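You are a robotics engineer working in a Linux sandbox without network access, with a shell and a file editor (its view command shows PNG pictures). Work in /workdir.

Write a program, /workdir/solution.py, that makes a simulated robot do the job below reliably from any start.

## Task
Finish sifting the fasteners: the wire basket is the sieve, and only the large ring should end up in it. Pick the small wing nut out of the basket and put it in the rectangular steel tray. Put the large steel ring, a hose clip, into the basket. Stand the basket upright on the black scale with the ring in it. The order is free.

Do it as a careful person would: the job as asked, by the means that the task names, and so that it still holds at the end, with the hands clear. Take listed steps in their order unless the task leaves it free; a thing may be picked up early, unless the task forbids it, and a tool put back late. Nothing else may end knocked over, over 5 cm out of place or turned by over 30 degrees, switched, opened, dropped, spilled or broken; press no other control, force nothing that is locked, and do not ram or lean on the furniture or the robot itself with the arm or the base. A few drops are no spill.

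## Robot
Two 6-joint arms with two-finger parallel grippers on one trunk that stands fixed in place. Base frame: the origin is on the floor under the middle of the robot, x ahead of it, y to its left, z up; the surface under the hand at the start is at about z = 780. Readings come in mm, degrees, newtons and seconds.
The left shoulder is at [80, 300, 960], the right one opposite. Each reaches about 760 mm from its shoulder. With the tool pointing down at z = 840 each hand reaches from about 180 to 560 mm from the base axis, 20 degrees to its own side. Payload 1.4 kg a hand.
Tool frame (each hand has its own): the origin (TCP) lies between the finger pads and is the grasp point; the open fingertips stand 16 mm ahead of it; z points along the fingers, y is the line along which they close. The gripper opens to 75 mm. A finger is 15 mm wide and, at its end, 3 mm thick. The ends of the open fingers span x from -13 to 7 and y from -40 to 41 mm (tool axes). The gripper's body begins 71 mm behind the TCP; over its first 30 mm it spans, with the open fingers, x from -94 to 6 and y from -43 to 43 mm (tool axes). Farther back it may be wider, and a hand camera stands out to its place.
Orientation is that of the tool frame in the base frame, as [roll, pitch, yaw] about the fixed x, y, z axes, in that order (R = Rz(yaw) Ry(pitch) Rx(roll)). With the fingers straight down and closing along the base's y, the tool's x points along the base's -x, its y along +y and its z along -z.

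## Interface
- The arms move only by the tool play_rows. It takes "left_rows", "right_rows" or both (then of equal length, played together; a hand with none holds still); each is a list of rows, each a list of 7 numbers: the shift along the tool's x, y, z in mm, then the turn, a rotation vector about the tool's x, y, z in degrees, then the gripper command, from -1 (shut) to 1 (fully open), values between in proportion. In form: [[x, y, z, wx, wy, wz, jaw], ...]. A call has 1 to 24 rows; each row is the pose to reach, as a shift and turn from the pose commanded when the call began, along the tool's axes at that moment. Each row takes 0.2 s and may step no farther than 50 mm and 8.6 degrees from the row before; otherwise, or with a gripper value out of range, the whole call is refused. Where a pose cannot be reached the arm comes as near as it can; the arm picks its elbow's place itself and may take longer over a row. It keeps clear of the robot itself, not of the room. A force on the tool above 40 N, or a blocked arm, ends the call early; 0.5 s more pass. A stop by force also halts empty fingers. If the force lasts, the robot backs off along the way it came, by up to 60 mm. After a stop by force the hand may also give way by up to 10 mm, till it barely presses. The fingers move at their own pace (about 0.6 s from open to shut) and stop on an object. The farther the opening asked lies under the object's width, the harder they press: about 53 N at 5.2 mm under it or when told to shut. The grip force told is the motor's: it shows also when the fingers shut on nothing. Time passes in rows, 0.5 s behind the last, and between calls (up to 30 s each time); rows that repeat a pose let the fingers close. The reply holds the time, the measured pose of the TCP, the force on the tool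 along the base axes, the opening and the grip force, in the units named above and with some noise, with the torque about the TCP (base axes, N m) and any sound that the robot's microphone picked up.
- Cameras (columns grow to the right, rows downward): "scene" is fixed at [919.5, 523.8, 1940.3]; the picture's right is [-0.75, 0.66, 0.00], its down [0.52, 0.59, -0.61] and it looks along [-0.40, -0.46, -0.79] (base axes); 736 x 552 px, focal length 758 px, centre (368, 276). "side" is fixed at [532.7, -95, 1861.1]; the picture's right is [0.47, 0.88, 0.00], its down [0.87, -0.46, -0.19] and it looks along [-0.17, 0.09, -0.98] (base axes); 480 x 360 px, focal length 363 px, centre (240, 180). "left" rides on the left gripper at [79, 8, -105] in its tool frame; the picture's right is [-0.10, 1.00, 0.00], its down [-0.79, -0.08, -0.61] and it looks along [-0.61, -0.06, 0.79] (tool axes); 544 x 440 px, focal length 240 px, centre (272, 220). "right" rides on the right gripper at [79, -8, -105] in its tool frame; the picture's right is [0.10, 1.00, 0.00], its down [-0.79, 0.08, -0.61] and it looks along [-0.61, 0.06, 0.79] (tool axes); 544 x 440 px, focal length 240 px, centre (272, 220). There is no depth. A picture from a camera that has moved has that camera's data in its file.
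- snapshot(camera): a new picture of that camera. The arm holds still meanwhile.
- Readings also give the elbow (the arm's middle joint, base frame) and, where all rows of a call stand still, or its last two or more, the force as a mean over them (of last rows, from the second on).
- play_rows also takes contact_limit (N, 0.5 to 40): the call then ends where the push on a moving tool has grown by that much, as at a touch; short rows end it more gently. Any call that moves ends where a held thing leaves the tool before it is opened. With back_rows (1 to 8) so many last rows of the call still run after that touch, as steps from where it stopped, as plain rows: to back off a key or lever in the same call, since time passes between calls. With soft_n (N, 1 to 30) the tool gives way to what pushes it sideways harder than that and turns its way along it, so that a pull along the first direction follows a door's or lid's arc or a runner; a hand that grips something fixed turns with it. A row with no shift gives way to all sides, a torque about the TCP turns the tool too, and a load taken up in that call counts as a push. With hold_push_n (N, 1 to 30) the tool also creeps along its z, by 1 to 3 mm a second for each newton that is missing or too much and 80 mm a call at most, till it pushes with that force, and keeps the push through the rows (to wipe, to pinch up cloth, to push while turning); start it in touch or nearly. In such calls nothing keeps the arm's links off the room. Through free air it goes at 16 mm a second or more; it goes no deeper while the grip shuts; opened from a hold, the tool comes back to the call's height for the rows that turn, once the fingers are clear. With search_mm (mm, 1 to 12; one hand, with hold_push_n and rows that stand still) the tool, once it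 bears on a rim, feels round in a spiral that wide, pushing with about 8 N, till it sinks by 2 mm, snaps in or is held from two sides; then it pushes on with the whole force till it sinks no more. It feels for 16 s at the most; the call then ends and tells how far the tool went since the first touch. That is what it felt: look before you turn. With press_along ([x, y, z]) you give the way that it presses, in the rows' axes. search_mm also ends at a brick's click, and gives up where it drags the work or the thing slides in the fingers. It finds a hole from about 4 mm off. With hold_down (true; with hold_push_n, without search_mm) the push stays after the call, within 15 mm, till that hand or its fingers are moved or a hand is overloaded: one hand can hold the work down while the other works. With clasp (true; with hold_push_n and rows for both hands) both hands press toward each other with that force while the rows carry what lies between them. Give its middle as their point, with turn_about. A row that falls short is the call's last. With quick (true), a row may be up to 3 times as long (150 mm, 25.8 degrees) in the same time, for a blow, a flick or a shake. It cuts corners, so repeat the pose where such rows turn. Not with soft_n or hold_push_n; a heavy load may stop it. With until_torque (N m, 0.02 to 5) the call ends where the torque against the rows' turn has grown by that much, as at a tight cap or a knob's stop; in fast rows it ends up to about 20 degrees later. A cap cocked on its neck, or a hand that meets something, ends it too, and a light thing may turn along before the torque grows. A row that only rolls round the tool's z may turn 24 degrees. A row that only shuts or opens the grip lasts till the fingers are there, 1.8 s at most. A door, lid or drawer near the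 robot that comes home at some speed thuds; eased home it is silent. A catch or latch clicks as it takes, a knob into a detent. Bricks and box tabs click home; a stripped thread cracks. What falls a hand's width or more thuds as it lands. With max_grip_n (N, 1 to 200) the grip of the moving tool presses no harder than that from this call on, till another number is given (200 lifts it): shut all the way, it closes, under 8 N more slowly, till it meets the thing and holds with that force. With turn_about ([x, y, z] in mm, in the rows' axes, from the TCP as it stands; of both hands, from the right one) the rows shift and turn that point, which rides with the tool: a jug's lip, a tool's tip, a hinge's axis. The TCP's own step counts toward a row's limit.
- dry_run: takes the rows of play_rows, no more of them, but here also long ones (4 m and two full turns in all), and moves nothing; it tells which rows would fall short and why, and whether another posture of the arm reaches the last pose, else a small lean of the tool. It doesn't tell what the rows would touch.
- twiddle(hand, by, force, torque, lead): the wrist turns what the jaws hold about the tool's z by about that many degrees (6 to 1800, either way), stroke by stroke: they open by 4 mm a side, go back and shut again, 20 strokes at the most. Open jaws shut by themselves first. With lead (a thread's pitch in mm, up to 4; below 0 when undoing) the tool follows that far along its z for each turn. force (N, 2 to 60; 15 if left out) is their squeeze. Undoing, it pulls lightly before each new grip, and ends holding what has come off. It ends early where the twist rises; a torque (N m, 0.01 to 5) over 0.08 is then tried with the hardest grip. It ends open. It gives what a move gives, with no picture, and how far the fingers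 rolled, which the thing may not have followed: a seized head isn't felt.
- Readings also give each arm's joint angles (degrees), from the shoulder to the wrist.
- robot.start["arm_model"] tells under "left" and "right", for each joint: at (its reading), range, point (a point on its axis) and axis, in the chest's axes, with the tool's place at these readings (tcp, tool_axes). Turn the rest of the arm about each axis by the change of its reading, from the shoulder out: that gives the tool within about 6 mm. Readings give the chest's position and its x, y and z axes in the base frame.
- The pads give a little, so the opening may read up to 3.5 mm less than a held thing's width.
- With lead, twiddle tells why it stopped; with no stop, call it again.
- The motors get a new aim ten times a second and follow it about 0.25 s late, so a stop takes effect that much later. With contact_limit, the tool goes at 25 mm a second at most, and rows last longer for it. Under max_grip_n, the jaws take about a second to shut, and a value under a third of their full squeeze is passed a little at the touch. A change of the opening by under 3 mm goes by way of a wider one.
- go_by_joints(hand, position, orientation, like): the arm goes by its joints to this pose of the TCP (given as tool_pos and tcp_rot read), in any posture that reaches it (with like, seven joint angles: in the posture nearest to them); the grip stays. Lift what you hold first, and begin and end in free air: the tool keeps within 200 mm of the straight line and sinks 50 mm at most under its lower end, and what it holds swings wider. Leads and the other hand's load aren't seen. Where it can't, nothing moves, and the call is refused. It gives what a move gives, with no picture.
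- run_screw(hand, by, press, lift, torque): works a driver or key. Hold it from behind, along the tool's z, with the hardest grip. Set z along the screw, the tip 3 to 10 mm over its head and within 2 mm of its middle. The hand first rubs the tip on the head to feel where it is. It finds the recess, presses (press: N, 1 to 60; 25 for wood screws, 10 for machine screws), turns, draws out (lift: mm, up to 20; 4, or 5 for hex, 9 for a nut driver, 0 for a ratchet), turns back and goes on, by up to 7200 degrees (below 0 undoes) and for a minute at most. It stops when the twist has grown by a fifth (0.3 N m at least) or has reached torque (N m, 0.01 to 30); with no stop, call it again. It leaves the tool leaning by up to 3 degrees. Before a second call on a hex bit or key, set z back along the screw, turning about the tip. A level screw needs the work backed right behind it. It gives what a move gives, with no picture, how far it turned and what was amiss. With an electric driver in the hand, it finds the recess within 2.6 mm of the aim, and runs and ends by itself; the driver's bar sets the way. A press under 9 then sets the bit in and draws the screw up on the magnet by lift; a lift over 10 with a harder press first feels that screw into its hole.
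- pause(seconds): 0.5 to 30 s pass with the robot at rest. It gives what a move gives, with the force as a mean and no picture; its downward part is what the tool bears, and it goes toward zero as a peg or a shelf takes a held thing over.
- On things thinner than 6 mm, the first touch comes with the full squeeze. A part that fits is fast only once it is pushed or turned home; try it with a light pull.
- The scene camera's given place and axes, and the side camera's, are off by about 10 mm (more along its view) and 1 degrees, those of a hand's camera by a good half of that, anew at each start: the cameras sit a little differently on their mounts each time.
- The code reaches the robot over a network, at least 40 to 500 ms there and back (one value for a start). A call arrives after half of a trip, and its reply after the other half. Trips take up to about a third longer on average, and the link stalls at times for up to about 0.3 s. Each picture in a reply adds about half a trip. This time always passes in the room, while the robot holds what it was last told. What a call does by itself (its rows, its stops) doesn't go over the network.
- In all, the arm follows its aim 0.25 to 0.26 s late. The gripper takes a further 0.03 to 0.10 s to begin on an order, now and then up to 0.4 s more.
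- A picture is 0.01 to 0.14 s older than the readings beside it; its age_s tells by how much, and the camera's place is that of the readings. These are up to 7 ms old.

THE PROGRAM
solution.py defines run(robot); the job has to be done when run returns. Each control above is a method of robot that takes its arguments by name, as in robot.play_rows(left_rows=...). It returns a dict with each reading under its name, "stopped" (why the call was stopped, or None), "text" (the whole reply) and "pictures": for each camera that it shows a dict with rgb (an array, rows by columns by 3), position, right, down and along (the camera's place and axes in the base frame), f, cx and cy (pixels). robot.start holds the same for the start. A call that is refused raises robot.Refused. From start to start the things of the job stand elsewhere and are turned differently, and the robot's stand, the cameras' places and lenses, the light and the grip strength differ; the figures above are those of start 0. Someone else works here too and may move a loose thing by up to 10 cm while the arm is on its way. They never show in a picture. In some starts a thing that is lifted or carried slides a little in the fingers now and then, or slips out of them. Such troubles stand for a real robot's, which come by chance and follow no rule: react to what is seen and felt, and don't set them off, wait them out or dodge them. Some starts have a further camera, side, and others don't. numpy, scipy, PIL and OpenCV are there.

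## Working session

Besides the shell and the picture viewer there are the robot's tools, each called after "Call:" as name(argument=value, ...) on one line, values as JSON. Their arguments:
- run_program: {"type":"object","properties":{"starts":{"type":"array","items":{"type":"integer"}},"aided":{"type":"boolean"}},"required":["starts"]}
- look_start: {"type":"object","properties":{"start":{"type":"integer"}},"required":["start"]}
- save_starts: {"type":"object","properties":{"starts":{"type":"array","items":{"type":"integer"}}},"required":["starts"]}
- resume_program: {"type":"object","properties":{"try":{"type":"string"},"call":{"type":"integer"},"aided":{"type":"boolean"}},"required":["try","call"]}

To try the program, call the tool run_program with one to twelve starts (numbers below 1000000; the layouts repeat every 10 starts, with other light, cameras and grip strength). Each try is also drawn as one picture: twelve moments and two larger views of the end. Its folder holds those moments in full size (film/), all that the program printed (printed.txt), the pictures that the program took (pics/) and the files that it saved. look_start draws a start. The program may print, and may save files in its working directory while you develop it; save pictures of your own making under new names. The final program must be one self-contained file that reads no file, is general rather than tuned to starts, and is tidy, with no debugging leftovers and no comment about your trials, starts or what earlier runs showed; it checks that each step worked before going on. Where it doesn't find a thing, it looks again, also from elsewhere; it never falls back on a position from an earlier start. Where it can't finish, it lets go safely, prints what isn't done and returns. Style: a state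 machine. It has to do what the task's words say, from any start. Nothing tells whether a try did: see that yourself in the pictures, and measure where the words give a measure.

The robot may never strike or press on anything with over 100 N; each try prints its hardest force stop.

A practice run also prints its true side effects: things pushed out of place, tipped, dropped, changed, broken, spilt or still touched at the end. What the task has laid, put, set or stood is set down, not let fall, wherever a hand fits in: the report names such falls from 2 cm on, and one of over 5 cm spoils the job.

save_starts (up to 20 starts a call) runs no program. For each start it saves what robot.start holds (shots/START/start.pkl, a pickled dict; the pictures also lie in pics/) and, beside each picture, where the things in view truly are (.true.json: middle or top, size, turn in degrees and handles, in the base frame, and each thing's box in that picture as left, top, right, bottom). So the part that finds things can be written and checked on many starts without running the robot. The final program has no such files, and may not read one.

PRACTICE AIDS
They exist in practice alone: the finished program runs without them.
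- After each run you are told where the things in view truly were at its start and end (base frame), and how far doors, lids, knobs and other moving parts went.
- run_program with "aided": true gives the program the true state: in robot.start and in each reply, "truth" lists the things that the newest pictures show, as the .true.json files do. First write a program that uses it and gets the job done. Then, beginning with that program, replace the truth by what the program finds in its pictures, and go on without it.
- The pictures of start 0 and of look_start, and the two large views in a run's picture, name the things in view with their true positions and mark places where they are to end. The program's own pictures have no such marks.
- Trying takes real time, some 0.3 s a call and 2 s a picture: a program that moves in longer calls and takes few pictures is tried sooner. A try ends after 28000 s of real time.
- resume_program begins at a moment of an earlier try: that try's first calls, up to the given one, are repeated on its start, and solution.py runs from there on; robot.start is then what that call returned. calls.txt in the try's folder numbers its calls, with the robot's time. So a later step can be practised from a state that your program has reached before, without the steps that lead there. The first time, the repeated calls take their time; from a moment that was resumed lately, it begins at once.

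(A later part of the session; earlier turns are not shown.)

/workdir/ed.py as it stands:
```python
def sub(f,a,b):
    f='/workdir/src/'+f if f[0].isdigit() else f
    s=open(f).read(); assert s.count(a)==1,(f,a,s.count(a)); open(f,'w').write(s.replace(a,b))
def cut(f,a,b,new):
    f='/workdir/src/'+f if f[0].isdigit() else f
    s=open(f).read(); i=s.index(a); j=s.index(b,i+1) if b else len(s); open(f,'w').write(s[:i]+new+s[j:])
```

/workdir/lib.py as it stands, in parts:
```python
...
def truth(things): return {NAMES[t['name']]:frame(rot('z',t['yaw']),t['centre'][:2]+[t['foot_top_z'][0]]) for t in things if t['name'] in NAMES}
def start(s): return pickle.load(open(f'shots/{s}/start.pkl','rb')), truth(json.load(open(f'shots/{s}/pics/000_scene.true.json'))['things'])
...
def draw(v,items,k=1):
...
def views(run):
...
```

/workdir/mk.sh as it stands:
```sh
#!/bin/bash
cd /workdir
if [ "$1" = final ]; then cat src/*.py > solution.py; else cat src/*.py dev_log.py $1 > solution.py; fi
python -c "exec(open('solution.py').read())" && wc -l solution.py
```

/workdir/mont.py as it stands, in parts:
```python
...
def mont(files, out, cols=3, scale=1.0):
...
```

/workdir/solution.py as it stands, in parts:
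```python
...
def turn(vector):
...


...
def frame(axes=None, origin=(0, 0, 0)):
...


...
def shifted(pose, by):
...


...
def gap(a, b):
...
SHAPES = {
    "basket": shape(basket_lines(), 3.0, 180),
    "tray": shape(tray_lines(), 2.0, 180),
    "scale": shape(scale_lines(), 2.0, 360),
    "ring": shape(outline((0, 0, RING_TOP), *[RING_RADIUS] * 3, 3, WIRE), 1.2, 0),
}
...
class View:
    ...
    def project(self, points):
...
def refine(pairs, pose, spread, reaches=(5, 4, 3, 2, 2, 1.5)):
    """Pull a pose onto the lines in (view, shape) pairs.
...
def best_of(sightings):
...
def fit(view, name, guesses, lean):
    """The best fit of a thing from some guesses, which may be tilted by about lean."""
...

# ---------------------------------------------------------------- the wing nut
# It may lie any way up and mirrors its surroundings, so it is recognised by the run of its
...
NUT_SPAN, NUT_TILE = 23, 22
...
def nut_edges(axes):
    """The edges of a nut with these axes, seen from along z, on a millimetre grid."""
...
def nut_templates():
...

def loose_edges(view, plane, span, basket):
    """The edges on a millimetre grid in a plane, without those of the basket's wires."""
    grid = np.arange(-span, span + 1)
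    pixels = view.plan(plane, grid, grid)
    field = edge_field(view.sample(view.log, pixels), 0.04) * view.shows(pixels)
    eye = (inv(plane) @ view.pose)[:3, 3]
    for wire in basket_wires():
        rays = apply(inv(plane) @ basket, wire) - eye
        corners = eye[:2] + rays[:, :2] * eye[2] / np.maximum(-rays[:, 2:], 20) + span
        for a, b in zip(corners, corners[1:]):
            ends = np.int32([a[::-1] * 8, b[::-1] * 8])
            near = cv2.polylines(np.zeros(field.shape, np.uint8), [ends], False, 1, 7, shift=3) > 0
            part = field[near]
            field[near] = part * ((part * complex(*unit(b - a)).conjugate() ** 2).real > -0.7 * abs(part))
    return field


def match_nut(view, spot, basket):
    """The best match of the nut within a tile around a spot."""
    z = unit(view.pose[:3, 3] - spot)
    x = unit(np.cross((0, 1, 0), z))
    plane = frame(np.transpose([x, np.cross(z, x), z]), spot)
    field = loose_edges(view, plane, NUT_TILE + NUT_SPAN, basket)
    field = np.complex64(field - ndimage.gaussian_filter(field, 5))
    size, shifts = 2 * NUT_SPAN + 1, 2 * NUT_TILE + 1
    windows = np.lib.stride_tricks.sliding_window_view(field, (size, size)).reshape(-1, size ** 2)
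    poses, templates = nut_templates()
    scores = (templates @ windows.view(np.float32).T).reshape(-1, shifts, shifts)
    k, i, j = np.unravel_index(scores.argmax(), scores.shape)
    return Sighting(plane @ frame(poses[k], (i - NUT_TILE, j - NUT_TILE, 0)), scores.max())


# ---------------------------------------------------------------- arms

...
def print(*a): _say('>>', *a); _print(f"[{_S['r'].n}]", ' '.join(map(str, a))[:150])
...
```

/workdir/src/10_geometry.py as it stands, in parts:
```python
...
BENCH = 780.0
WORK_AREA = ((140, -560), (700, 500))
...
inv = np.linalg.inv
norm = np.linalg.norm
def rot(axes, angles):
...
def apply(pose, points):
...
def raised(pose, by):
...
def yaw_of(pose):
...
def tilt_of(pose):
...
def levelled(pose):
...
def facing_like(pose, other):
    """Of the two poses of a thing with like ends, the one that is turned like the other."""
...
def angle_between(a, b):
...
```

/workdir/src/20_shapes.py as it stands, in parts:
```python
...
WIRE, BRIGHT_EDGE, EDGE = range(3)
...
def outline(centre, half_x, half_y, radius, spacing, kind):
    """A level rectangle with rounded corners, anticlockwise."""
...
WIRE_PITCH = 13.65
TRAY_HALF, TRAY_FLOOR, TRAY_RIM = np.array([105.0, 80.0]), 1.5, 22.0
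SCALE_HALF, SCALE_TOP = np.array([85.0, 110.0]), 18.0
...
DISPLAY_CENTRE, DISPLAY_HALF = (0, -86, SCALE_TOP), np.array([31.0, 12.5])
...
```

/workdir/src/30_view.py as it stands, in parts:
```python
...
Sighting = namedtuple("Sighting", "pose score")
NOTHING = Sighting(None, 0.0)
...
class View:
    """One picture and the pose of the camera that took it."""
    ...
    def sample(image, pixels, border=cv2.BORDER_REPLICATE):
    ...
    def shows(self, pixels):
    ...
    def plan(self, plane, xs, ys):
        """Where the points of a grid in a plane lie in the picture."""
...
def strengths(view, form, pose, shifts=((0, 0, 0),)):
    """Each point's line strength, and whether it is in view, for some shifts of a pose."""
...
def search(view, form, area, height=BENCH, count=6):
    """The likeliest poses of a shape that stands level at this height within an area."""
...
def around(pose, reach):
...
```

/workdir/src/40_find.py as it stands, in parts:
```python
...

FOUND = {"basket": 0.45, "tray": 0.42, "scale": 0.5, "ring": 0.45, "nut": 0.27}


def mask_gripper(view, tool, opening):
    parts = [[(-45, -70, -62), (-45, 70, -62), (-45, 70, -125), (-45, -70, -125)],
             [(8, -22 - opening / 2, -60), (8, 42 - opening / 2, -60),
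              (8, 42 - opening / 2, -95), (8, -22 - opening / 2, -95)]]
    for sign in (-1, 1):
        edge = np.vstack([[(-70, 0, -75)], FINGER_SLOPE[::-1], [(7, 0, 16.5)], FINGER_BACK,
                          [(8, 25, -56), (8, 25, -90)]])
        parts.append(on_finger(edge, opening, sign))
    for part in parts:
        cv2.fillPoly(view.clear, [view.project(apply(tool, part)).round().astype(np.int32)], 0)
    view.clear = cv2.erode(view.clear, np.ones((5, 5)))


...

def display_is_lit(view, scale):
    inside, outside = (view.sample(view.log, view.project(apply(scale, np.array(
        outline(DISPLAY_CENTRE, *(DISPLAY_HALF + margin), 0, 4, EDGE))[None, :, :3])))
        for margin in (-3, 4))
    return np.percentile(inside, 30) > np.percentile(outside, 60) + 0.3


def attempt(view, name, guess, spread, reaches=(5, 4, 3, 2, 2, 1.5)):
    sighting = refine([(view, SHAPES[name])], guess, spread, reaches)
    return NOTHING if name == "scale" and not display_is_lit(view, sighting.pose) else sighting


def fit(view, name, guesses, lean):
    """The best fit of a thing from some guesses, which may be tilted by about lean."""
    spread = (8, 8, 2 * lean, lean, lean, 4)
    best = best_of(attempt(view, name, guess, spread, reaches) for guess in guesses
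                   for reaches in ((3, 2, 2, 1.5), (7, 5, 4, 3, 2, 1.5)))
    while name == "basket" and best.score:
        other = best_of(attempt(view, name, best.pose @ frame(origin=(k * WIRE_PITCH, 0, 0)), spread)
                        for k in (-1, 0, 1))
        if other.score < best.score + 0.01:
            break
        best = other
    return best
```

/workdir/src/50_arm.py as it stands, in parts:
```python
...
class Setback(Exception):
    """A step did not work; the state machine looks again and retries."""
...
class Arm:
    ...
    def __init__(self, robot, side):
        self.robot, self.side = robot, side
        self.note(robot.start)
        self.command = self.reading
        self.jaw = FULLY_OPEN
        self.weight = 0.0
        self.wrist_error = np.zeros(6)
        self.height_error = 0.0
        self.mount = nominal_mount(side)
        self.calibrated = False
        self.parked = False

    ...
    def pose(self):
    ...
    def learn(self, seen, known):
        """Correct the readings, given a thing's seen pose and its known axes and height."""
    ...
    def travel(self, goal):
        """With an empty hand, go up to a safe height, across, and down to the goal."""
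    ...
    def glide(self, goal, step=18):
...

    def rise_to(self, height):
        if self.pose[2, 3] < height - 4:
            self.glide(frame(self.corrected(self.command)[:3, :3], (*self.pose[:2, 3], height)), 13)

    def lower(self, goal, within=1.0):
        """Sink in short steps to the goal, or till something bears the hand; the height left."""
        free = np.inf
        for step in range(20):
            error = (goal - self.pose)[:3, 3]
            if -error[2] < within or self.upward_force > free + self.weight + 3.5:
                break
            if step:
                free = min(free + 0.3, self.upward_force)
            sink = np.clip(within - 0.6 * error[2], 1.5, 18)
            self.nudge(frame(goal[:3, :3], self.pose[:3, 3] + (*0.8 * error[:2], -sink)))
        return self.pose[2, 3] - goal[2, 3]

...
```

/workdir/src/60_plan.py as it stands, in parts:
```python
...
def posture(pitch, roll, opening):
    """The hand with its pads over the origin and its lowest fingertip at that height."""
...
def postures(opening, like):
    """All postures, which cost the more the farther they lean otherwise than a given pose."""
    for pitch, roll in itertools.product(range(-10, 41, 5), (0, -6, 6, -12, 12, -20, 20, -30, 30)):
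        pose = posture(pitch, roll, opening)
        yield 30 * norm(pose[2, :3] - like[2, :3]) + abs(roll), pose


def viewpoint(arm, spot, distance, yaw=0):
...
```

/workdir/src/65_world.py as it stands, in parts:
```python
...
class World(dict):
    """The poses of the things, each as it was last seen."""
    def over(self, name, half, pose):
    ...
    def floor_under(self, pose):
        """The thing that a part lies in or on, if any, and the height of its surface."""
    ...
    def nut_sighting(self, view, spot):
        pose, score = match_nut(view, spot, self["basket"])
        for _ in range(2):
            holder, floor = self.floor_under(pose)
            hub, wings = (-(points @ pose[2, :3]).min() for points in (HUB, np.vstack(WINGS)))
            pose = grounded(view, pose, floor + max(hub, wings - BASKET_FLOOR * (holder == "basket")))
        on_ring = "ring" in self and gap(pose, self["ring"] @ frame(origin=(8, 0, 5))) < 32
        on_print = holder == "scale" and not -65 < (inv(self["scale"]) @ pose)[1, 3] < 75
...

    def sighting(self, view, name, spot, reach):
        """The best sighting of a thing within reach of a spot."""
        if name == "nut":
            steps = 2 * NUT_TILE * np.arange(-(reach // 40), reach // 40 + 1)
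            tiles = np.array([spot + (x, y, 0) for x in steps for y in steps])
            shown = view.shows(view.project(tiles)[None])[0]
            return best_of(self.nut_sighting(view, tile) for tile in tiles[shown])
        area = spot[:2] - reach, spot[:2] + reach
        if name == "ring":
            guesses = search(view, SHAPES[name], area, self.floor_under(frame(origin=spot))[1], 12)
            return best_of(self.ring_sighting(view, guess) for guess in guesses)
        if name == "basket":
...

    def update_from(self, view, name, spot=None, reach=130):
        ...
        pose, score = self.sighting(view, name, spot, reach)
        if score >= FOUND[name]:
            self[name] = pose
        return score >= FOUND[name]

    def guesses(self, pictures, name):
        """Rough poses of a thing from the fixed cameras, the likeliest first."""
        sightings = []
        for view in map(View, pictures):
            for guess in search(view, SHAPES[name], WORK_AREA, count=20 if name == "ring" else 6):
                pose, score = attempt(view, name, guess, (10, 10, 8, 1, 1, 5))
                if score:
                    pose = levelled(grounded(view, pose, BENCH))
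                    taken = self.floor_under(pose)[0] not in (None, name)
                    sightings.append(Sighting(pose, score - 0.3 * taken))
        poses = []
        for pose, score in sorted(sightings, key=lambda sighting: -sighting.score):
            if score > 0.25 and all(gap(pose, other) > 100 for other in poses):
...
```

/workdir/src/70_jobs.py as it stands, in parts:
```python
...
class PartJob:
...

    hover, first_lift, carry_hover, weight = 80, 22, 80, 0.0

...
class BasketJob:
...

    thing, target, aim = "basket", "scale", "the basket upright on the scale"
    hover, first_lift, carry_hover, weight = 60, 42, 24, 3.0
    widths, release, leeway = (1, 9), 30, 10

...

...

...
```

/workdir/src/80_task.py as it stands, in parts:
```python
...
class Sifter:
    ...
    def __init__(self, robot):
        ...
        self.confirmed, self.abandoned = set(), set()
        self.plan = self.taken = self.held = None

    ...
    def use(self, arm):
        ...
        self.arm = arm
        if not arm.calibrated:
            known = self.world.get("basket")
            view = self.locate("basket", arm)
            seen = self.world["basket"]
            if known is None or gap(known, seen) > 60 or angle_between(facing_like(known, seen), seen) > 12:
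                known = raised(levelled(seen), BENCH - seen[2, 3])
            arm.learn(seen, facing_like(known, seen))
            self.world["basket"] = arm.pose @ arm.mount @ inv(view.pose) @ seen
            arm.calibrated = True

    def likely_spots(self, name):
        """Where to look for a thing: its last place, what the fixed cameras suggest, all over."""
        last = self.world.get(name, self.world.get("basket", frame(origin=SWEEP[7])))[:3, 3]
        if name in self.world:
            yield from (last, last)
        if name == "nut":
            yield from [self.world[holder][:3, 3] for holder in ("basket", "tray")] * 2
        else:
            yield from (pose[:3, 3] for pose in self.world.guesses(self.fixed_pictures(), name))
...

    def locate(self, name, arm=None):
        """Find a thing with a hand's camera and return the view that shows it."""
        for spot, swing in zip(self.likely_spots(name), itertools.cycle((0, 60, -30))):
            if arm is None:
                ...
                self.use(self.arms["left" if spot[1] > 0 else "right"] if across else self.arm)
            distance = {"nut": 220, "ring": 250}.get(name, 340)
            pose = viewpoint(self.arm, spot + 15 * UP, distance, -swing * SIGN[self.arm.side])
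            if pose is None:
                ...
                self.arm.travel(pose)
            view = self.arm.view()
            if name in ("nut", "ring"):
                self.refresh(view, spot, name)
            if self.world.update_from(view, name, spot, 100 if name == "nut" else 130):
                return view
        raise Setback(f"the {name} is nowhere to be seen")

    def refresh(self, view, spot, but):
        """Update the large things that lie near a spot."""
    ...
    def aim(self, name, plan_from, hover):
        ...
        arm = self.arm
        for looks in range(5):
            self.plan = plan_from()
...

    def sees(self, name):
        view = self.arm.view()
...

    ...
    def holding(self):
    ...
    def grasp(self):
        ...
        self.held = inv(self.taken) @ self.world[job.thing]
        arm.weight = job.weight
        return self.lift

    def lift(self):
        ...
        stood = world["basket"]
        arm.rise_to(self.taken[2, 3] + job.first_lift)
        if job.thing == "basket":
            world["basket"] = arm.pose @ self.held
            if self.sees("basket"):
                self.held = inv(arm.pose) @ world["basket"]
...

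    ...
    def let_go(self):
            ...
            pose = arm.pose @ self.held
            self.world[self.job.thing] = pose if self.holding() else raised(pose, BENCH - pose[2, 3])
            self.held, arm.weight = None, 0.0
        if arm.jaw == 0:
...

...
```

```bash
cd /workdir && rm -f .gitignore && python - <<'EOF'
s=open('solution.py').read()
a=s.index('# ---------------------------------------------------------------- the wing nut'); b=s.index('# ---------------------------------------------------------------- arms')
open('src/45_nut.py','w').write(s[a:b])
EOF
mkdir -p bak && cp -r src bak/src_010 && cat > t14.py <<'EOF'
from lib import *
rng=np.random.default_rng(1)
cases=[]
for run in ['010_start%d'%k for k in range(6)]+['008_start4','008_start12']:
    V=views(run)
    for i,e in enumerate(V[:3 if run<'009' else 30]):
        v=e['v']; T=truth(e['truth'].values())['basket']; d=gap(v.pose,T); u=v.project(T[:3,3])
        if d>215 and abs(u[0]-272)<70 and 70<u[1]<160 and e['opening']>70:
            ref=best_of(refine([(v,SHAPES['basket'])],shifted(T@frame(turn(rng.normal(0,2,3))),rng.normal(0,7,3)),(8,8,8,4,4,4),(7,5,4,3,2,1.5)) for _ in range(25)); ref=fit(v,'basket',[ref.pose],4)
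            cases.append((run,i,v,ref,d,e['tool']))
print(len(cases),*[f'{c[4]:.0f}:{c[3].score:.2f}' for c in cases])
pickle.dump([(c[0],c[1],c[3].pose,c[3].score,c[4]) for c in cases],open('bcases.pkl','wb'))
EOF
python t14.py; python t15.py
```

```text
43 358:0.78 241:0.83 261:0.84 349:0.79 359:0.79 347:0.78 345:0.80 353:0.79 237:0.82 266:0.80 350:0.78 357:0.70 350:0.71 356:0.84 238:0.86 266:0.87 350:0.81 343:0.82 354:0.77 352:0.74 238:0.81 242:0.79 348:0.74 262:0.76 349:0.73 329:0.79 231:0.86 353:0.78 266:0.85 350:0.75 348:0.74 351:0.85 236:0.83 345:0.68 349:0.78 354:0.79 344:0.79 295:0.77 295:0.76 281:0.79 294:0.83 294:0.83 279:0.87
172 4 [0.02241865 0.04817906] 0.2646689345670301
[[344.85  -0.08   1.48   4.25]
 [344.85  -0.08   1.51   4.21]
 [344.85  -0.08   1.48   4.24]
 [294.03   0.19   1.     4.11]]
```

```bash
cd /workdir && python - <<'EOF'
from ed import *
sub('40_find.py','''        other = best_of(attempt(view, name, best.pose @ frame(origin=(k * WIRE_PITCH, 0, 0)), spread)
                        for k in (-1, 0, 1))
''','''        other = best_of(attempt(view, name, best.pose @ hop, spread) for hop in LOOKALIKES)
''')
sub('40_find.py','\n\n\ndef mask_gripper','''
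# Poses in which the basket's wires look much the same, so that a fit may get stuck there.
LOOKALIKES = [frame()] + [hop for s in (-1, 1) for hop in (
    frame(origin=(s * WIRE_PITCH, 0, 0)), frame(rot("x", 4 * s)), frame(rot("y", 4 * s)))]


def mask_gripper''')
EOF
python t14.py >/dev/null; python t15.py
cat > t16.py <<'EOF'
from lib import *
F=SHAPES['scale']; nb=len(outline((0, 0, SCALE_TOP), *SCALE_HALF, 22, 10, EDGE)); nd=len(outline(DISPLAY_CENTRE, *DISPLAY_HALF, 0, 3, 1)); print(nb,nd,len(F.points))
R=[]
for run in ['010_start%d'%k for k in range(6)]+['009_start0']:
    V=views(run)
    for i,e in enumerate(V):
        if run[2]=='9' and not 98<i<112: continue
        if not any(n=='scale' for n,*_ in e['seen']): continue
        v=e['v']; t=[t for t in e['truth'].values() if t['name']=='parts scale'][0]; T=truth([t])['scale']
        rows=[]
        for g in search(v,F,around(T,130))+[T]:
            for rc in ((3, 2, 2, 1.5), (7, 5, 4, 3, 2, 1.5)):
                p,s=refine([(v,F)],g,(8,8,.6,.3,.3,4),rc); st,sh=strengths(v,F,p); st=(st*sh)[:,0]; sh=sh[:,0]
                ok=gap(p,T)<22 and angle_between(p,T)<7
                ins,out=(view_ for view_ in (v.sample(v.log, v.project(apply(p, np.array(outline(DISPLAY_CENTRE, *(DISPLAY_HALF + m), 0, 4, EDGE))[None, :, :3]))) for m in (-3,4)))
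                rows.append((ok,s,st[:nb].sum()/max(sh[:nb].sum(),20),st[nb:nb+nd].mean(),st[nb+nd:].mean(),np.percentile(ins,30)-np.percentile(out,60),np.percentile(ins,15)-np.percentile(out,40),sh[nb:nb+nd].mean(),gap(p,T)))
        rows=np.array(rows,float)
        for ok in (1,0):
            r=rows[rows[:,0]==ok]
            if ok and len(r): R.append((int(run[-1]),i,*r[r[:,1].argmax()]))
            elif not ok: R+=[(int(run[-1]),i,*x) for x in r]
R=np.array(R); np.save('sc.npy',R)
T=R[(R[:,2]==1)&(R[:,9]>.7)]; print('true',len(T)); print(np.percentile(T[:,3:9],[0,5,20,50],axis=0).round(2)); print(T[np.argsort(T[:,3])[:8]].round(2))
Fa=R[(R[:,2]==0)&(R[:,8]>.1)]; print('false'); print(Fa[np.argsort(-Fa[:,3])[:14]].round(2))
EOF
python t16.py
```

```text
172 0 [0.02176695 0.04466003] 0.275811770627665
[]
74 58 152
true 65
[[ 0.22  0.19  0.16  0.   -0.27 -0.22]
 [ 0.31  0.33  0.32  0.    0.    0.22]
 [ 0.5   0.37  0.57  0.11  0.49  0.5 ]
 [ 0.61  0.44  0.83  0.41  0.85  0.87]]
[[  0.   103.     1.     0.22   0.31   0.16   0.12  -0.27  -0.22   1.     2.54]
 [  5.    20.     1.     0.28   0.19   0.35   0.    -0.12   0.14   1.     2.54]
 [  5.    52.     1.     0.29   0.36   0.27   0.04   0.     0.28   0.84   3.38]
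 [  5.    34.     1.     0.31   0.37   0.31   0.01   0.01   0.53   0.81   4.51]
 [  5.    43.     1.     0.32   0.38   0.31   0.02   0.     0.48   0.79   4.48]
 [  5.    27.     1.     0.33   0.4    0.38   0.    -0.     0.37   1.     2.69]
 [  5.    60.     1.     0.38   0.35   0.49   0.13   0.73   0.1    1.     8.32]
 [  5.    11.     1.     0.39   0.56   0.39   0.03   0.13   0.44   1.     6.91]]
false
[[  0.    29.     0.     0.57   0.45   0.69   0.     0.19   0.17   1.    60.26]
 [  5.    41.     0.     0.55   0.38   0.62   0.81   0.55   0.52   1.    78.72]
 [  1.    24.     0.     0.55   0.47   0.53   0.81   0.56   0.12   1.    80.64]
 [  0.    23.     0.     0.54   0.32   0.62   0.87   0.9    0.4    1.    61.21]
 [  0.    29.     0.     0.53   0.44   0.62   0.    -0.03   0.22   1.    57.69]
 [  5.    51.     0.     0.53   0.28   0.67   0.82   0.7    0.71   1.    57.39]
 [  0.    31.     0.     0.53   0.34   0.58   0.89   0.84   0.34   1.    93.61]
 [  0.    23.     0.     0.52   0.38   0.54   0.82   0.36   0.35   1.    70.36]
 [  4.    23.     0.     0.52   0.43   0.47   0.88   0.44   0.14   1.    77.19]
 [  4.    23.     0.     0.51   0.42   0.47   0.88   0.45   0.14   1.    77.29]
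 [  0.    31.     0.     0.5    0.24   0.64   0.84   0.57   0.49   1.    64.37]
 [  0.    30.     0.     0.5    0.29   0.55   0.88   0.44   0.49   1.   100.27]
 [  0.    31.     0.     0.49   0.2    0.63   0.9    0.97   0.57   1.    66.14]
 [  0.   111.     0.     0.49   0.27   0.63   0.78   0.39   0.13   1.    72.53]]
```

```bash
cd /workdir && sed -i 's/for m in (-3,4)/for m in (-2.5,4)/; s/np.percentile(ins,30)-np.percentile(out,60),np.percentile(ins,15)-np.percentile(out,40)/np.percentile(ins,85)-np.percentile(ins,20),np.percentile(ins,20)-np.percentile(out,35)/; s/\[0,5,20,50\]/[0,5,50,95,100]/; s/(R\[:,8\]>.1)/(R[:,8]>.15)\&(R[:,7]<.22)/' t16.py && python t16.py
cat > t17.py <<'EOF'
from lib import *
F=SHAPES['scale']; R=[]
for s in range(0,40,2):
    d,tr=start(s)
    v=View(d['pictures']['scene'])
    for g in search(v,F,WORK_AREA):
        p,sc=refine([(v,F)],g,(10,10,8,1,1,5)); ok=gap(p,tr['scale'])<55 and angle_between(p,tr['scale'])<7
        ins,out=(v.sample(v.log, v.project(apply(p, np.array(outline(DISPLAY_CENTRE, *(DISPLAY_HALF + m), 0, 4, EDGE))[None, :, :3]))) for m in (-2.5,4))
        R.append((s,ok,sc,np.percentile(ins,85)-np.percentile(ins,20),np.percentile(ins,20)-np.percentile(out,35)))
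R=np.array(R); print(np.percentile(R[R[:,1]==1],[0,10,50,90,100],axis=0).round(2)); print(R[(R[:,1]==0)&(R[:,4]>.1)].round(2))
EOF
python t17.py
```

```text
74 58 152
true 65
[[ 0.22  0.19  0.16  0.    0.   -0.11]
 [ 0.31  0.33  0.32  0.    0.01  0.5 ]
 [ 0.61  0.44  0.83  0.41  0.06  0.88]
 [ 0.73  0.66  0.91  0.83  0.27  0.97]
 [ 0.76  0.68  0.91  0.87  0.88  0.99]]
[[  0.   103.     1.     0.22   0.31   0.16   0.12   0.88  -0.11   1.     2.54]
 [  5.    20.     1.     0.28   0.19   0.35   0.     0.5    0.24   1.     2.54]
 [  5.    52.     1.     0.29   0.36   0.27   0.04   0.01   0.58   0.84   3.38]
 [  5.    34.     1.     0.31   0.37   0.31   0.01   0.01   0.69   0.81   4.51]
 [  5.    43.     1.     0.32   0.38   0.31   0.02   0.01   0.75   0.79   4.48]
 [  5.    27.     1.     0.33   0.4    0.38   0.     0.07   0.74   1.     2.69]
 [  5.    60.     1.     0.38   0.35   0.49   0.13   0.29   0.49   1.     8.32]
 [  5.    11.     1.     0.39   0.56   0.39   0.03   0.01   0.51   1.     6.91]]
false
[[ 5.   51.    0.    0.53  0.28  0.67  0.82  0.03  0.98  1.   57.39]
 [ 5.   41.    0.    0.48  0.37  0.47  0.82  0.19  0.38  1.   68.17]
 [ 5.   60.    0.    0.43  0.31  0.64  0.13  0.19  0.85  1.   82.97]
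 [ 4.   18.    0.    0.42  0.24  0.75  0.02  0.2   0.88  1.   47.64]
 [ 4.   18.    0.    0.42  0.24  0.75  0.02  0.2   0.88  1.   47.64]
 [ 5.   43.    0.    0.41  0.27  0.73  0.01  0.17  0.63  1.   65.68]
 [ 5.   43.    0.    0.41  0.26  0.73  0.    0.18  0.61  1.   65.6 ]
 [ 2.   22.    0.    0.4   0.23  0.4   0.88  0.2   0.41  1.   72.58]
 [ 3.   25.    0.    0.39  0.22  0.74  0.    0.2   0.82  1.   61.66]
 [ 3.   25.    0.    0.39  0.21  0.74  0.01  0.19  0.82  1.   61.65]
 [ 5.   61.    0.    0.36  0.15  0.71  0.01  0.22  0.58  0.95 79.4 ]
 [ 5.   27.    0.    0.36  0.17  0.71  0.    0.04  0.93  1.   58.23]
 [ 5.   27.    0.    0.35  0.16  0.71  0.    0.03  0.94  1.   58.3 ]
 [ 5.   45.    0.    0.35  0.22  0.62  0.01  0.13  0.74  1.   71.46]]
[[ 0.    1.    0.55  0.02  0.29]
 [ 4.    1.    0.63  0.03  0.82]
 [18.    1.    0.71  0.04  0.99]
 [35.2   1.    0.75  0.14  1.06]
 [38.    1.    0.79  0.15  1.07]]
[[ 0.    0.    0.52  0.74  0.29]
 [ 0.    0.    0.55  0.09  0.59]
 [ 2.    0.    0.59  0.1   1.4 ]
 [ 2.    0.    0.49  0.35  0.27]
 [ 2.    0.    0.4   0.12  1.06]
 [ 4.    0.    0.57  0.15  0.53]
 [ 4.    0.    0.47  0.16  0.61]
 [ 4.    0.    0.43  0.12  0.51]
 [ 6.    0.    0.58  0.19  0.45]
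 [ 6.    0.    0.62  0.15  0.57]
 [ 6.    0.    0.49  0.85  0.3 ]
 [ 6.    0.    0.49  0.15  0.89]
 [ 8.    0.    0.47  0.33  0.12]
 [10.    0.    0.58  0.1   0.59]
 [10.    0.    0.52  0.17  0.48]
 [10.    0.    0.58  0.07  0.57]
 [10.    0.    0.49  0.44  0.42]
 [12.    0.    0.51  1.    0.16]
 [12.    0.    0.52  0.52  0.61]
 [12.    0.    0.37  1.    0.19]
 [12.    0.    0.44  0.15  0.48]
 [14.    0.    0.55  0.12  0.13]
 [14.    0.    0.49  0.21  0.42]
 [14.    0.    0.49  0.39  0.65]
 [16.    0.    0.64  0.12  0.65]
 [16.    0.    0.64  0.16  0.52]
 [16.    0.    0.5   0.44  0.97]
 [16.    0.    0.59  0.18  0.49]
 [16.    0.    0.52  0.22  0.86]
 [18.    0.    0.49  0.94  0.22]
 [18.    0.    0.47  0.18  0.25]
 [18.    0.    0.43  0.35  0.75]
 [20.    0.    0.4   1.14  0.11]
 [20.    0.    0.39  0.92  0.38]
 [22.    0.    0.62  0.22  0.54]
 [22.    0.    0.58  0.18  0.51]
 [22.    0.    0.47  0.66  0.36]
 [22.    0.    0.47  0.19  0.57]
 [22.    0.    0.4   0.18  0.56]
 [24.    0.    0.49  0.17  0.48]
 [24.    0.    0.44  0.54  0.59]
 [26.    0.    0.48  0.74  0.7 ]
 [26.    0.    0.48  0.08  0.44]
 [28.    0.    0.51  0.11  0.21]
 [28.    0.    0.34  0.89  0.29]
 [28.    0.    0.37  0.36  0.86]
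 [30.    0.    0.38  0.67  0.46]
 [30.    0.    0.43  1.03  0.1 ]
 [32.    0.    0.34  0.55  0.57]
 [32.    0.    0.51  0.2   0.65]
 [32.    0.    0.46  0.15  0.48]
 [34.    0.    0.65  0.26  0.44]
 [34.    0.    0.61  0.09  0.72]
 [34.    0.    0.54  0.28  0.37]
 [34.    0.    0.6   0.1   0.7 ]
 [34.    0.    0.45  0.58  0.25]
 [36.    0.    0.57  0.15  1.07]
 [36.    0.    0.5   0.16  0.35]
 [36.    0.    0.49  0.17  1.04]
 [36.    0.    0.4   0.31  0.55]
 [38.    0.    0.46  0.08  0.56]
 [38.    0.    0.43  0.98  0.35]]
```

```bash
cd /workdir && cat > t10.py <<'EOF'
from lib import *
F=SHAPES['scale']; ims=[]
for run,i in (('010_start5',51),('010_start5',27),('010_start4',18)):
    e=views(run)[i]; v=e['v']; T=truth(e['truth'].values())['scale']
    L=[refine([(v,F)],g,(8,8,.6,.3,.3,4),rc) for g in search(v,F,around(T,130)) for rc in ((3, 2, 2, 1.5), (7, 5, 4, 3, 2, 1.5))]
    L=[s for s in L if 40<gap(s.pose,T)<60]; b=best_of(L); print(b.score,b.pose[:3,3],yaw_of(b.pose),T[:3,3])
    ims.append(draw(v,[(apply(b.pose,F.points),(0,0,255)),(apply(T,F.points),(0,255,0))]))
mont(ims,'view/a.png',3)
EOF
rm -f view/a.png; python t10.py
```

```text
0.5283051726299639 [462.90201074 181.91194478 778.41334236] -178.739114157342 [420. 220. 780.]
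0.35700511078343083 [429.37199308 162.52516973 780.0901296 ] 0.36116579760358225 [420. 220. 780.]
0.41644360768122407 [478.83069795 123.182762   780.18181216] 1.0207499649948466 [470. 170. 780.]
```

View /workdir/view/a.png

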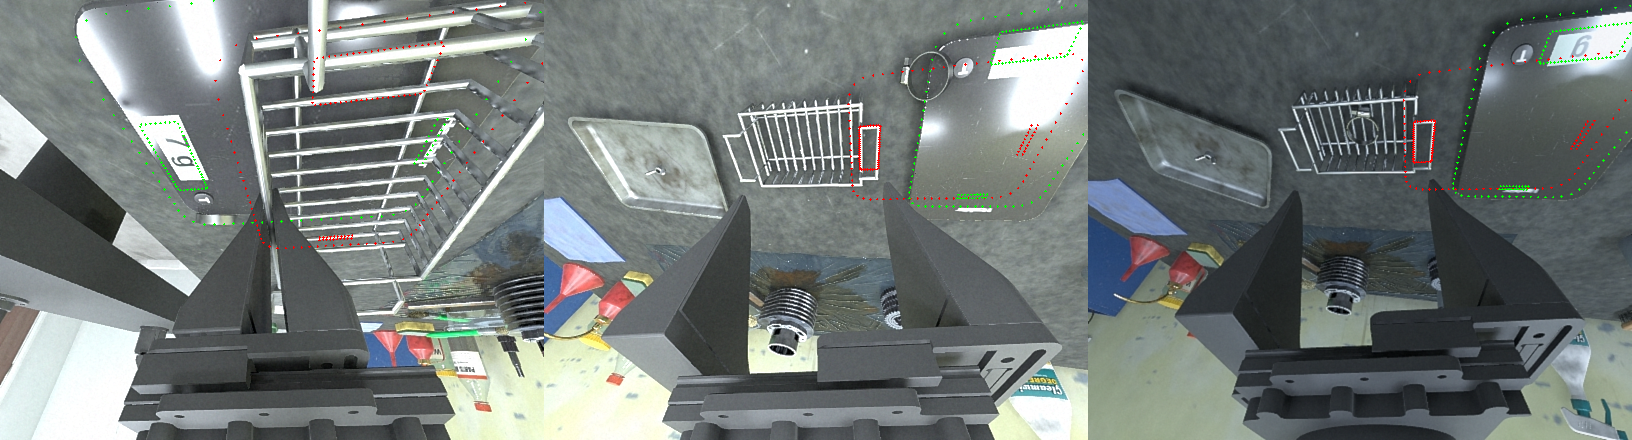

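```bash
cd /workdir && python - <<'EOF'
from ed import *
cut('40_find.py','def display_is_lit','def attempt','''def display_is_lit(view, scale):
    """Whether the place of the scale's display is evenly bright, and brighter than its border."""
    inside = np.array(list(itertools.product(range(-28, 29, 4), range(-10, 11, 4), (0,))))
    border = np.array(outline((0, 0, 0), *(DISPLAY_HALF + 4), 0, 4, EDGE))[:, :3]
    inside, border = (view.sample(view.log, view.project(apply(scale, points + DISPLAY_CENTRE))[None])
                      for points in (inside, border))
    return np.median(inside) > max(np.percentile(inside, 85) - 0.15, np.percentile(border, 35) + 0.2)


''')
sub('40_find.py','"tray": 0.42, "scale": 0.5, "ring": 0.45, "nut": 0.27','"tray": 0.5, "scale": 0.38, "ring": 0.45, "nut": 0.3')
sub('60_plan.py','''        pose = posture(pitch, roll, opening)
        yield 30 * norm(pose[2, :3] - like[2, :3]) + abs(roll), pose
''','''        pose = posture(pitch, roll, opening)
        uneven = opening * abs(pose[2, 1])
        yield 30 * norm(pose[2, :3] - like[2, :3]) + 0.5 * abs(roll) + 0.8 * uneven ** 2, pose
''')
sub('60_plan.py','(0, -6, 6, -12, 12, -20, 20, -30, 30)','(0, -3, 3, -6, 6, -12, 12, -20, 20)')
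sub('60_plan.py','''"""All postures, which cost the more the farther they lean otherwise than a given pose."""''','''"""All postures with their costs: best with level fingertips and leaning like a given pose."""''')
sub('45_nut.py','''    scores = (templates @ windows.view(np.float32).T).reshape(-1, shifts, shifts)
    k, i, j = np.unravel_index(scores.argmax(), scores.shape)
    return Sighting(plane @ frame(poses[k], (i - NUT_TILE, j - NUT_TILE, 0)), scores.max())
''','''    scores = templates @ windows.view(np.float32).T
    upright = turns[:, :, 2] @ plane[2, :3] > 0.975
    best = (scores.max(1) * (1 + 0.15 * upright)).argmax()
    i, j = divmod(scores[best].argmax(), shifts)
    pose = plane @ frame(turns[best], (i - NUT_TILE, j - NUT_TILE, 0))
    return Sighting(levelled(pose) if upright[best] else pose, scores[best].max())
''')
sub('45_nut.py','poses, templates = nut_templates()','turns, templates = nut_templates()')
sub('45_nut.py','within a tile around a spot."""','within a tile around a spot; upright counts in its favour."""')
cut('45_nut.py','    poses = []\n','def loose_edges','''    turns = rot("ZXZ", [(heading, tilt, spin) for tilt in range(0, 181, 18) for heading in range(0, 360, 12)
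                        for spin in np.arange(0, 180, 180 / max(1, round(10 * np.sin(np.radians(tilt)))))])
    return turns, np.complex64([nut_edges(axes).ravel() for axes in turns]).view(np.float32)


''')
cut('65_world.py','        on_ring =','    def sighting','''        on_ring = "ring" in self and gap(pose, self["ring"] @ frame(origin=(22, 0, 5))) < 20
        on_print = holder == "scale" and not -65 < (inv(self["scale"]) @ pose)[1, 3] < 75
        on_rim = any(self.over(name, half + outer, pose) and not self.over(name, half - 12, pose)
                     for name, half, outer in (("tray", TRAY_HALF, 0), ("scale", SCALE_HALF, 3)))
        return NOTHING if on_ring or on_print or on_rim else Sighting(pose, score)

''')
cut('65_world.py','            steps = 2 * NUT_TILE','        area = ','''            steps = 2 * NUT_TILE * np.arange(-(reach // 40), reach // 40 + 1)
            tiles = spot + sorted(itertools.product(steps, steps, (0,)), key=norm)
            best = NOTHING
            for tile in tiles[view.shows(view.project(tiles)[None])[0]]:
                if best.score < 0.42:
                    best = best_of([best, self.nut_sighting(view, tile)])
            return best
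''')
cut('65_world.py','        if score >= FOUND[name]:','    def guesses','''        if score >= FOUND[name]:
            self.move(name, pose)
        return score >= FOUND[name]

    def move(self, name, pose):
        """Note a thing's new pose; the parts that lie in it go along."""
        if name in ("basket", "tray") and name in self:
            pose = facing_like(pose, self[name])
            for part in ("nut", "ring"):
                if part in self and self.floor_under(self[part])[0] == name:
                    self[part] = pose @ inv(self[name]) @ self[part]
        self[name] = pose

''')
cut('80_task.py','        if not arm.calibrated:','    def likely_spots','''        if not arm.calibrated:
            self.calibrate(arm)

    def calibrate(self, arm):
        """Learn the errors of an arm's readings from the basket, seen from afar and from nearer."""
        known = self.world.get("basket")
        for distance in (330, 250):
            view = self.locate("basket", arm, distance)
            seen = self.world["basket"]
            if known is None or gap(known, seen) > 60 or angle_between(known, seen) > 12:
                known = raised(levelled(seen), BENCH - seen[2, 3])
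            elif tilt_of(known) < 2.5 and abs(known[2, 3] - BENCH) < 8:
                known = raised(levelled(known), BENCH - known[2, 3])
            arm.learn(seen, known)
            self.world.move("basket", arm.pose @ arm.mount @ inv(view.pose) @ seen)
        arm.calibrated = True

''')
sub('80_task.py','def locate(self, name, arm=None):','def locate(self, name, arm=None, distance=340):')
sub('80_task.py','''            distance = {"nut": 220, "ring": 250}.get(name, 340)
''','')
sub('80_task.py','''        for spot, swing in zip(''','''        distance = {"nut": 220, "ring": 250}.get(name, distance)
        for spot, swing in zip(''')
cut('80_task.py','        for looks in range(5):','    def sees','''        for looks in range(4):
            self.plan = plan_from()
            if self.plan.pose is None:
                raise Setback(f"the hand cannot get at the {name}")
            above = raised(self.plan.pose, hover)
            if looks and gap(above, arm.pose) < 18 and angle_between(above, arm.pose) < 15 * (looks + 1):
                return
            if self.held is None:
                arm.jaw = self.plan.opening
                arm.travel(above)
            else:
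                arm.rise_to(above[2, 3])
                arm.glide(above)
            if not self.sees(name) and name not in ("nut", "ring"):
                raise Setback(f"the {name} is not where it was")
        raise Setback(f"the looks at the {name} do not agree")

''')
sub('80_task.py','''        view = self.arm.view()
        self.refresh(view, self.world[name][:3, 3], name)
''','''        view = self.arm.view()
        if self.held is not None and self.job.thing == "basket":
            self.world.move("basket", self.arm.pose @ self.held)
        self.refresh(view, self.world[name][:3, 3], name)
''')
sub('80_task.py','''            world["basket"] = arm.pose @ self.held
''','')
sub('80_task.py','self.world[self.job.thing] = pose if self.holding() else raised(pose, BENCH - pose[2, 3])','self.world.move(self.job.thing, pose if self.holding() else raised(pose, BENCH - pose[2, 3]))')
EOF
cat > t17.py <<'EOF'
from lib import *
for s in range(40):
    d,tr=start(s); W=World(); out=[]
    for n in SHAPES:
        g=W.guesses([d['pictures']['scene']],n)
        if g: W[n]=g[0]
        k=[i for i,p in enumerate(g) if gap(p,tr[n])<55]
        if k!=[0]: out.append((n,k))
    if out: print(s,out)
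EOF
python t17.py; ./mk.sh;  awk '/inspect:basket/{f=1} f' runs/010_start3/log.txt | head -42 | cut -c1-190
```

```text
10 [('ring', [1])]
11 [('scale', [])]
17 [('tray', [])]
24 [('tray', [])]
1322 solution.py
[104 150s] == inspect:basket
[106 152s] view#25 left [ 429.9   92.2 1004.1] open 75.0
[106 152s]    see basket 0.73 [502.2  43.6 779.1] yaw 91 tilt 0.4 err [ 2.2 -6.4] tyaw -90.0
[106 152s]    see scale 0.49 [518.5 264.2 780. ] yaw -89 tilt 0.0 err [-1.5 -5.8] tyaw -90.0
[108 154s] view#26 left [ 438.3  265.7 1007.8] open 75.0
[108 154s]    see scale 0.60 [521.5 272.5 780. ] yaw -89 tilt 0.0 err [1.5 2.5] tyaw -90.0
[108 154s] == approach:basket
[111 160s] view#27 left [459.1  46.1 884.5] open 29.6
[111 160s]    see basket 0.83 [498.7  40.6 779.7] yaw 91 tilt 0.5 err [-1.3 -9.4] tyaw -90.0
[111 160s] == grasp:basket cost 10
[113 163s] lower left 4.3 xy [ 1.  -0.7] ang 1.0 lean 19 yaw -89 81.1/0.5 75.4/2.0
[114 163s] view#28 left [452.7  41.  855.7] open 29.6
[114 163s]    see basket 0.77 [498.4  40.4 780.1] yaw 91 tilt 0.6 err [-1.6 -9.6] tyaw -90.0
[118 167s] lower left 0.1 xy [-0.1  0.1] ang 0.8 lean 19 yaw -89 56.8/2.2 43.1/1.7 40.3/1.3 38.2/2.0
[119 167s]    truth ring [493.0, 52.0, 794.0] -78.0 0
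[119 168s] jaw 0 -> 3.6
[119 168s] == lift:basket
[122 172s] glide err [-0.8  0.9 -2.9] 49.7/-5.7 94.2/-3.7 76.3/-2.3
[123 172s] view#29 left [449.3  42.6 856.2] open 3.6
[123 172s]    see basket 0.63 [495.5  42.3 817. ] yaw 91 tilt 3.7 err [-2.5 -8.7] tyaw -90.0
[123 172s] == carry:basket
[127 177s] glide err [-0.8 -1.   5.9] 71.8/-4.6 77.3/-4.3 78.8/-4.2 84.6/-4.2
[128 177s] view#30 left [491.1 272.8 864.7] open 3.6
[128 177s]    see scale 0.58 [519.5 270.  780. ] yaw -89 tilt 0.0 err [-0.5  0. ] tyaw -90.0
[128 177s] == set_down:basket cost 0
[130 179s] lower left -5.6 xy [0.6 1.3] ang 2.3 lean 20 yaw -89 75.0/-0.9 62.3/-1.2
[131 179s] view#31 left [490.5 272.6 842.5] open 3.6
[131 179s]    see scale 0.67 [520.2 269.6 780. ] yaw -89 tilt 0.0 err [ 0.2 -0.4] tyaw -90.0
[141 188s] lower left 1.2 xy [ 0.7 -0.1] ang 1.3 lean 20 yaw -89 56.9/-0.4 54.2/-0.8 53.4/2.2 53.3/2.9 52.8/4.1 52.6/3.9 52.4/5.6 52.3/6.3 52.0/7.3 51.9/8.9
[142 188s] view#32 left [490.8 271.1 831.9] open 3.6
[142 188s]    see scale 0.63 [519.5 269.6 780. ] yaw -89 tilt 0.0 err [-0.5 -0.4] tyaw -90.0
[143 190s] jaw 30 -> 29.6
[145 192s] glide err [ 3.9 -2.   6.4] 82.7/-2.0 111.4/-1.6
[145 192s] == inspect:basket
[148 197s] view#33 left [ 465.6  277.1 1019.3] open 74.8
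[148 197s]    see basket 0.70 [541.3 275.8 796.1] yaw 92 tilt 0.7 err [3.3 2.8] tyaw -89.0
[148 197s]    see scale 0.74 [522.  273.3 780. ] yaw -89 tilt 0.0 err [2.  3.3] tyaw -90.0
[148 197s] == next_job:basket
[148 197s] == inspect:nut
[151 202s] view#34 right [ 474.2 -227.5  915. ] open 75.0
[151 202s]    see tray 0.82 [ 465.3 -223.1  780. ] yaw 14 tilt 0.0 err [-2.7  0.9] tyaw -166.0
[151 202s]    see nut 0.58 [ 466.  -227.5  786.2] yaw 85 tilt 3.1 err [0.  1.5] tyaw -97.0
```

```bash
cd /workdir && python - <<'EOF'
from ed import *
sub('50_arm.py',"        self.weight = 0.0\n","")
sub('50_arm.py',"free + self.weight + 3.5","free + 4")
sub('50_arm.py',"min(free + 0.3,","min(free + 0.2,")
sub('50_arm.py',"height)), 13)","height)), step)")
sub('50_arm.py',"def rise_to(self, height):","def rise_to(self, height, step=13):")
sub('70_jobs.py','hover, first_lift, carry_hover, weight = 80, 22, 80, 0.0','hover, first_lift, carry_hover = 80, 22, 76')
sub('70_jobs.py','hover, first_lift, carry_hover, weight = 60, 42, 24, 3.0','hover, first_lift, carry_hover = 60, 42, 24')
sub('80_task.py',"        arm.weight = job.weight\n","")
sub('80_task.py',"self.held, arm.weight = None, 0.0","self.held = None")
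sub('80_task.py',"arm.rise_to(self.taken[2, 3] + job.first_lift)","arm.rise_to(self.taken[2, 3] + job.first_lift, 4)")
EOF
./mk.sh
```

```text
1320 solution.py
```

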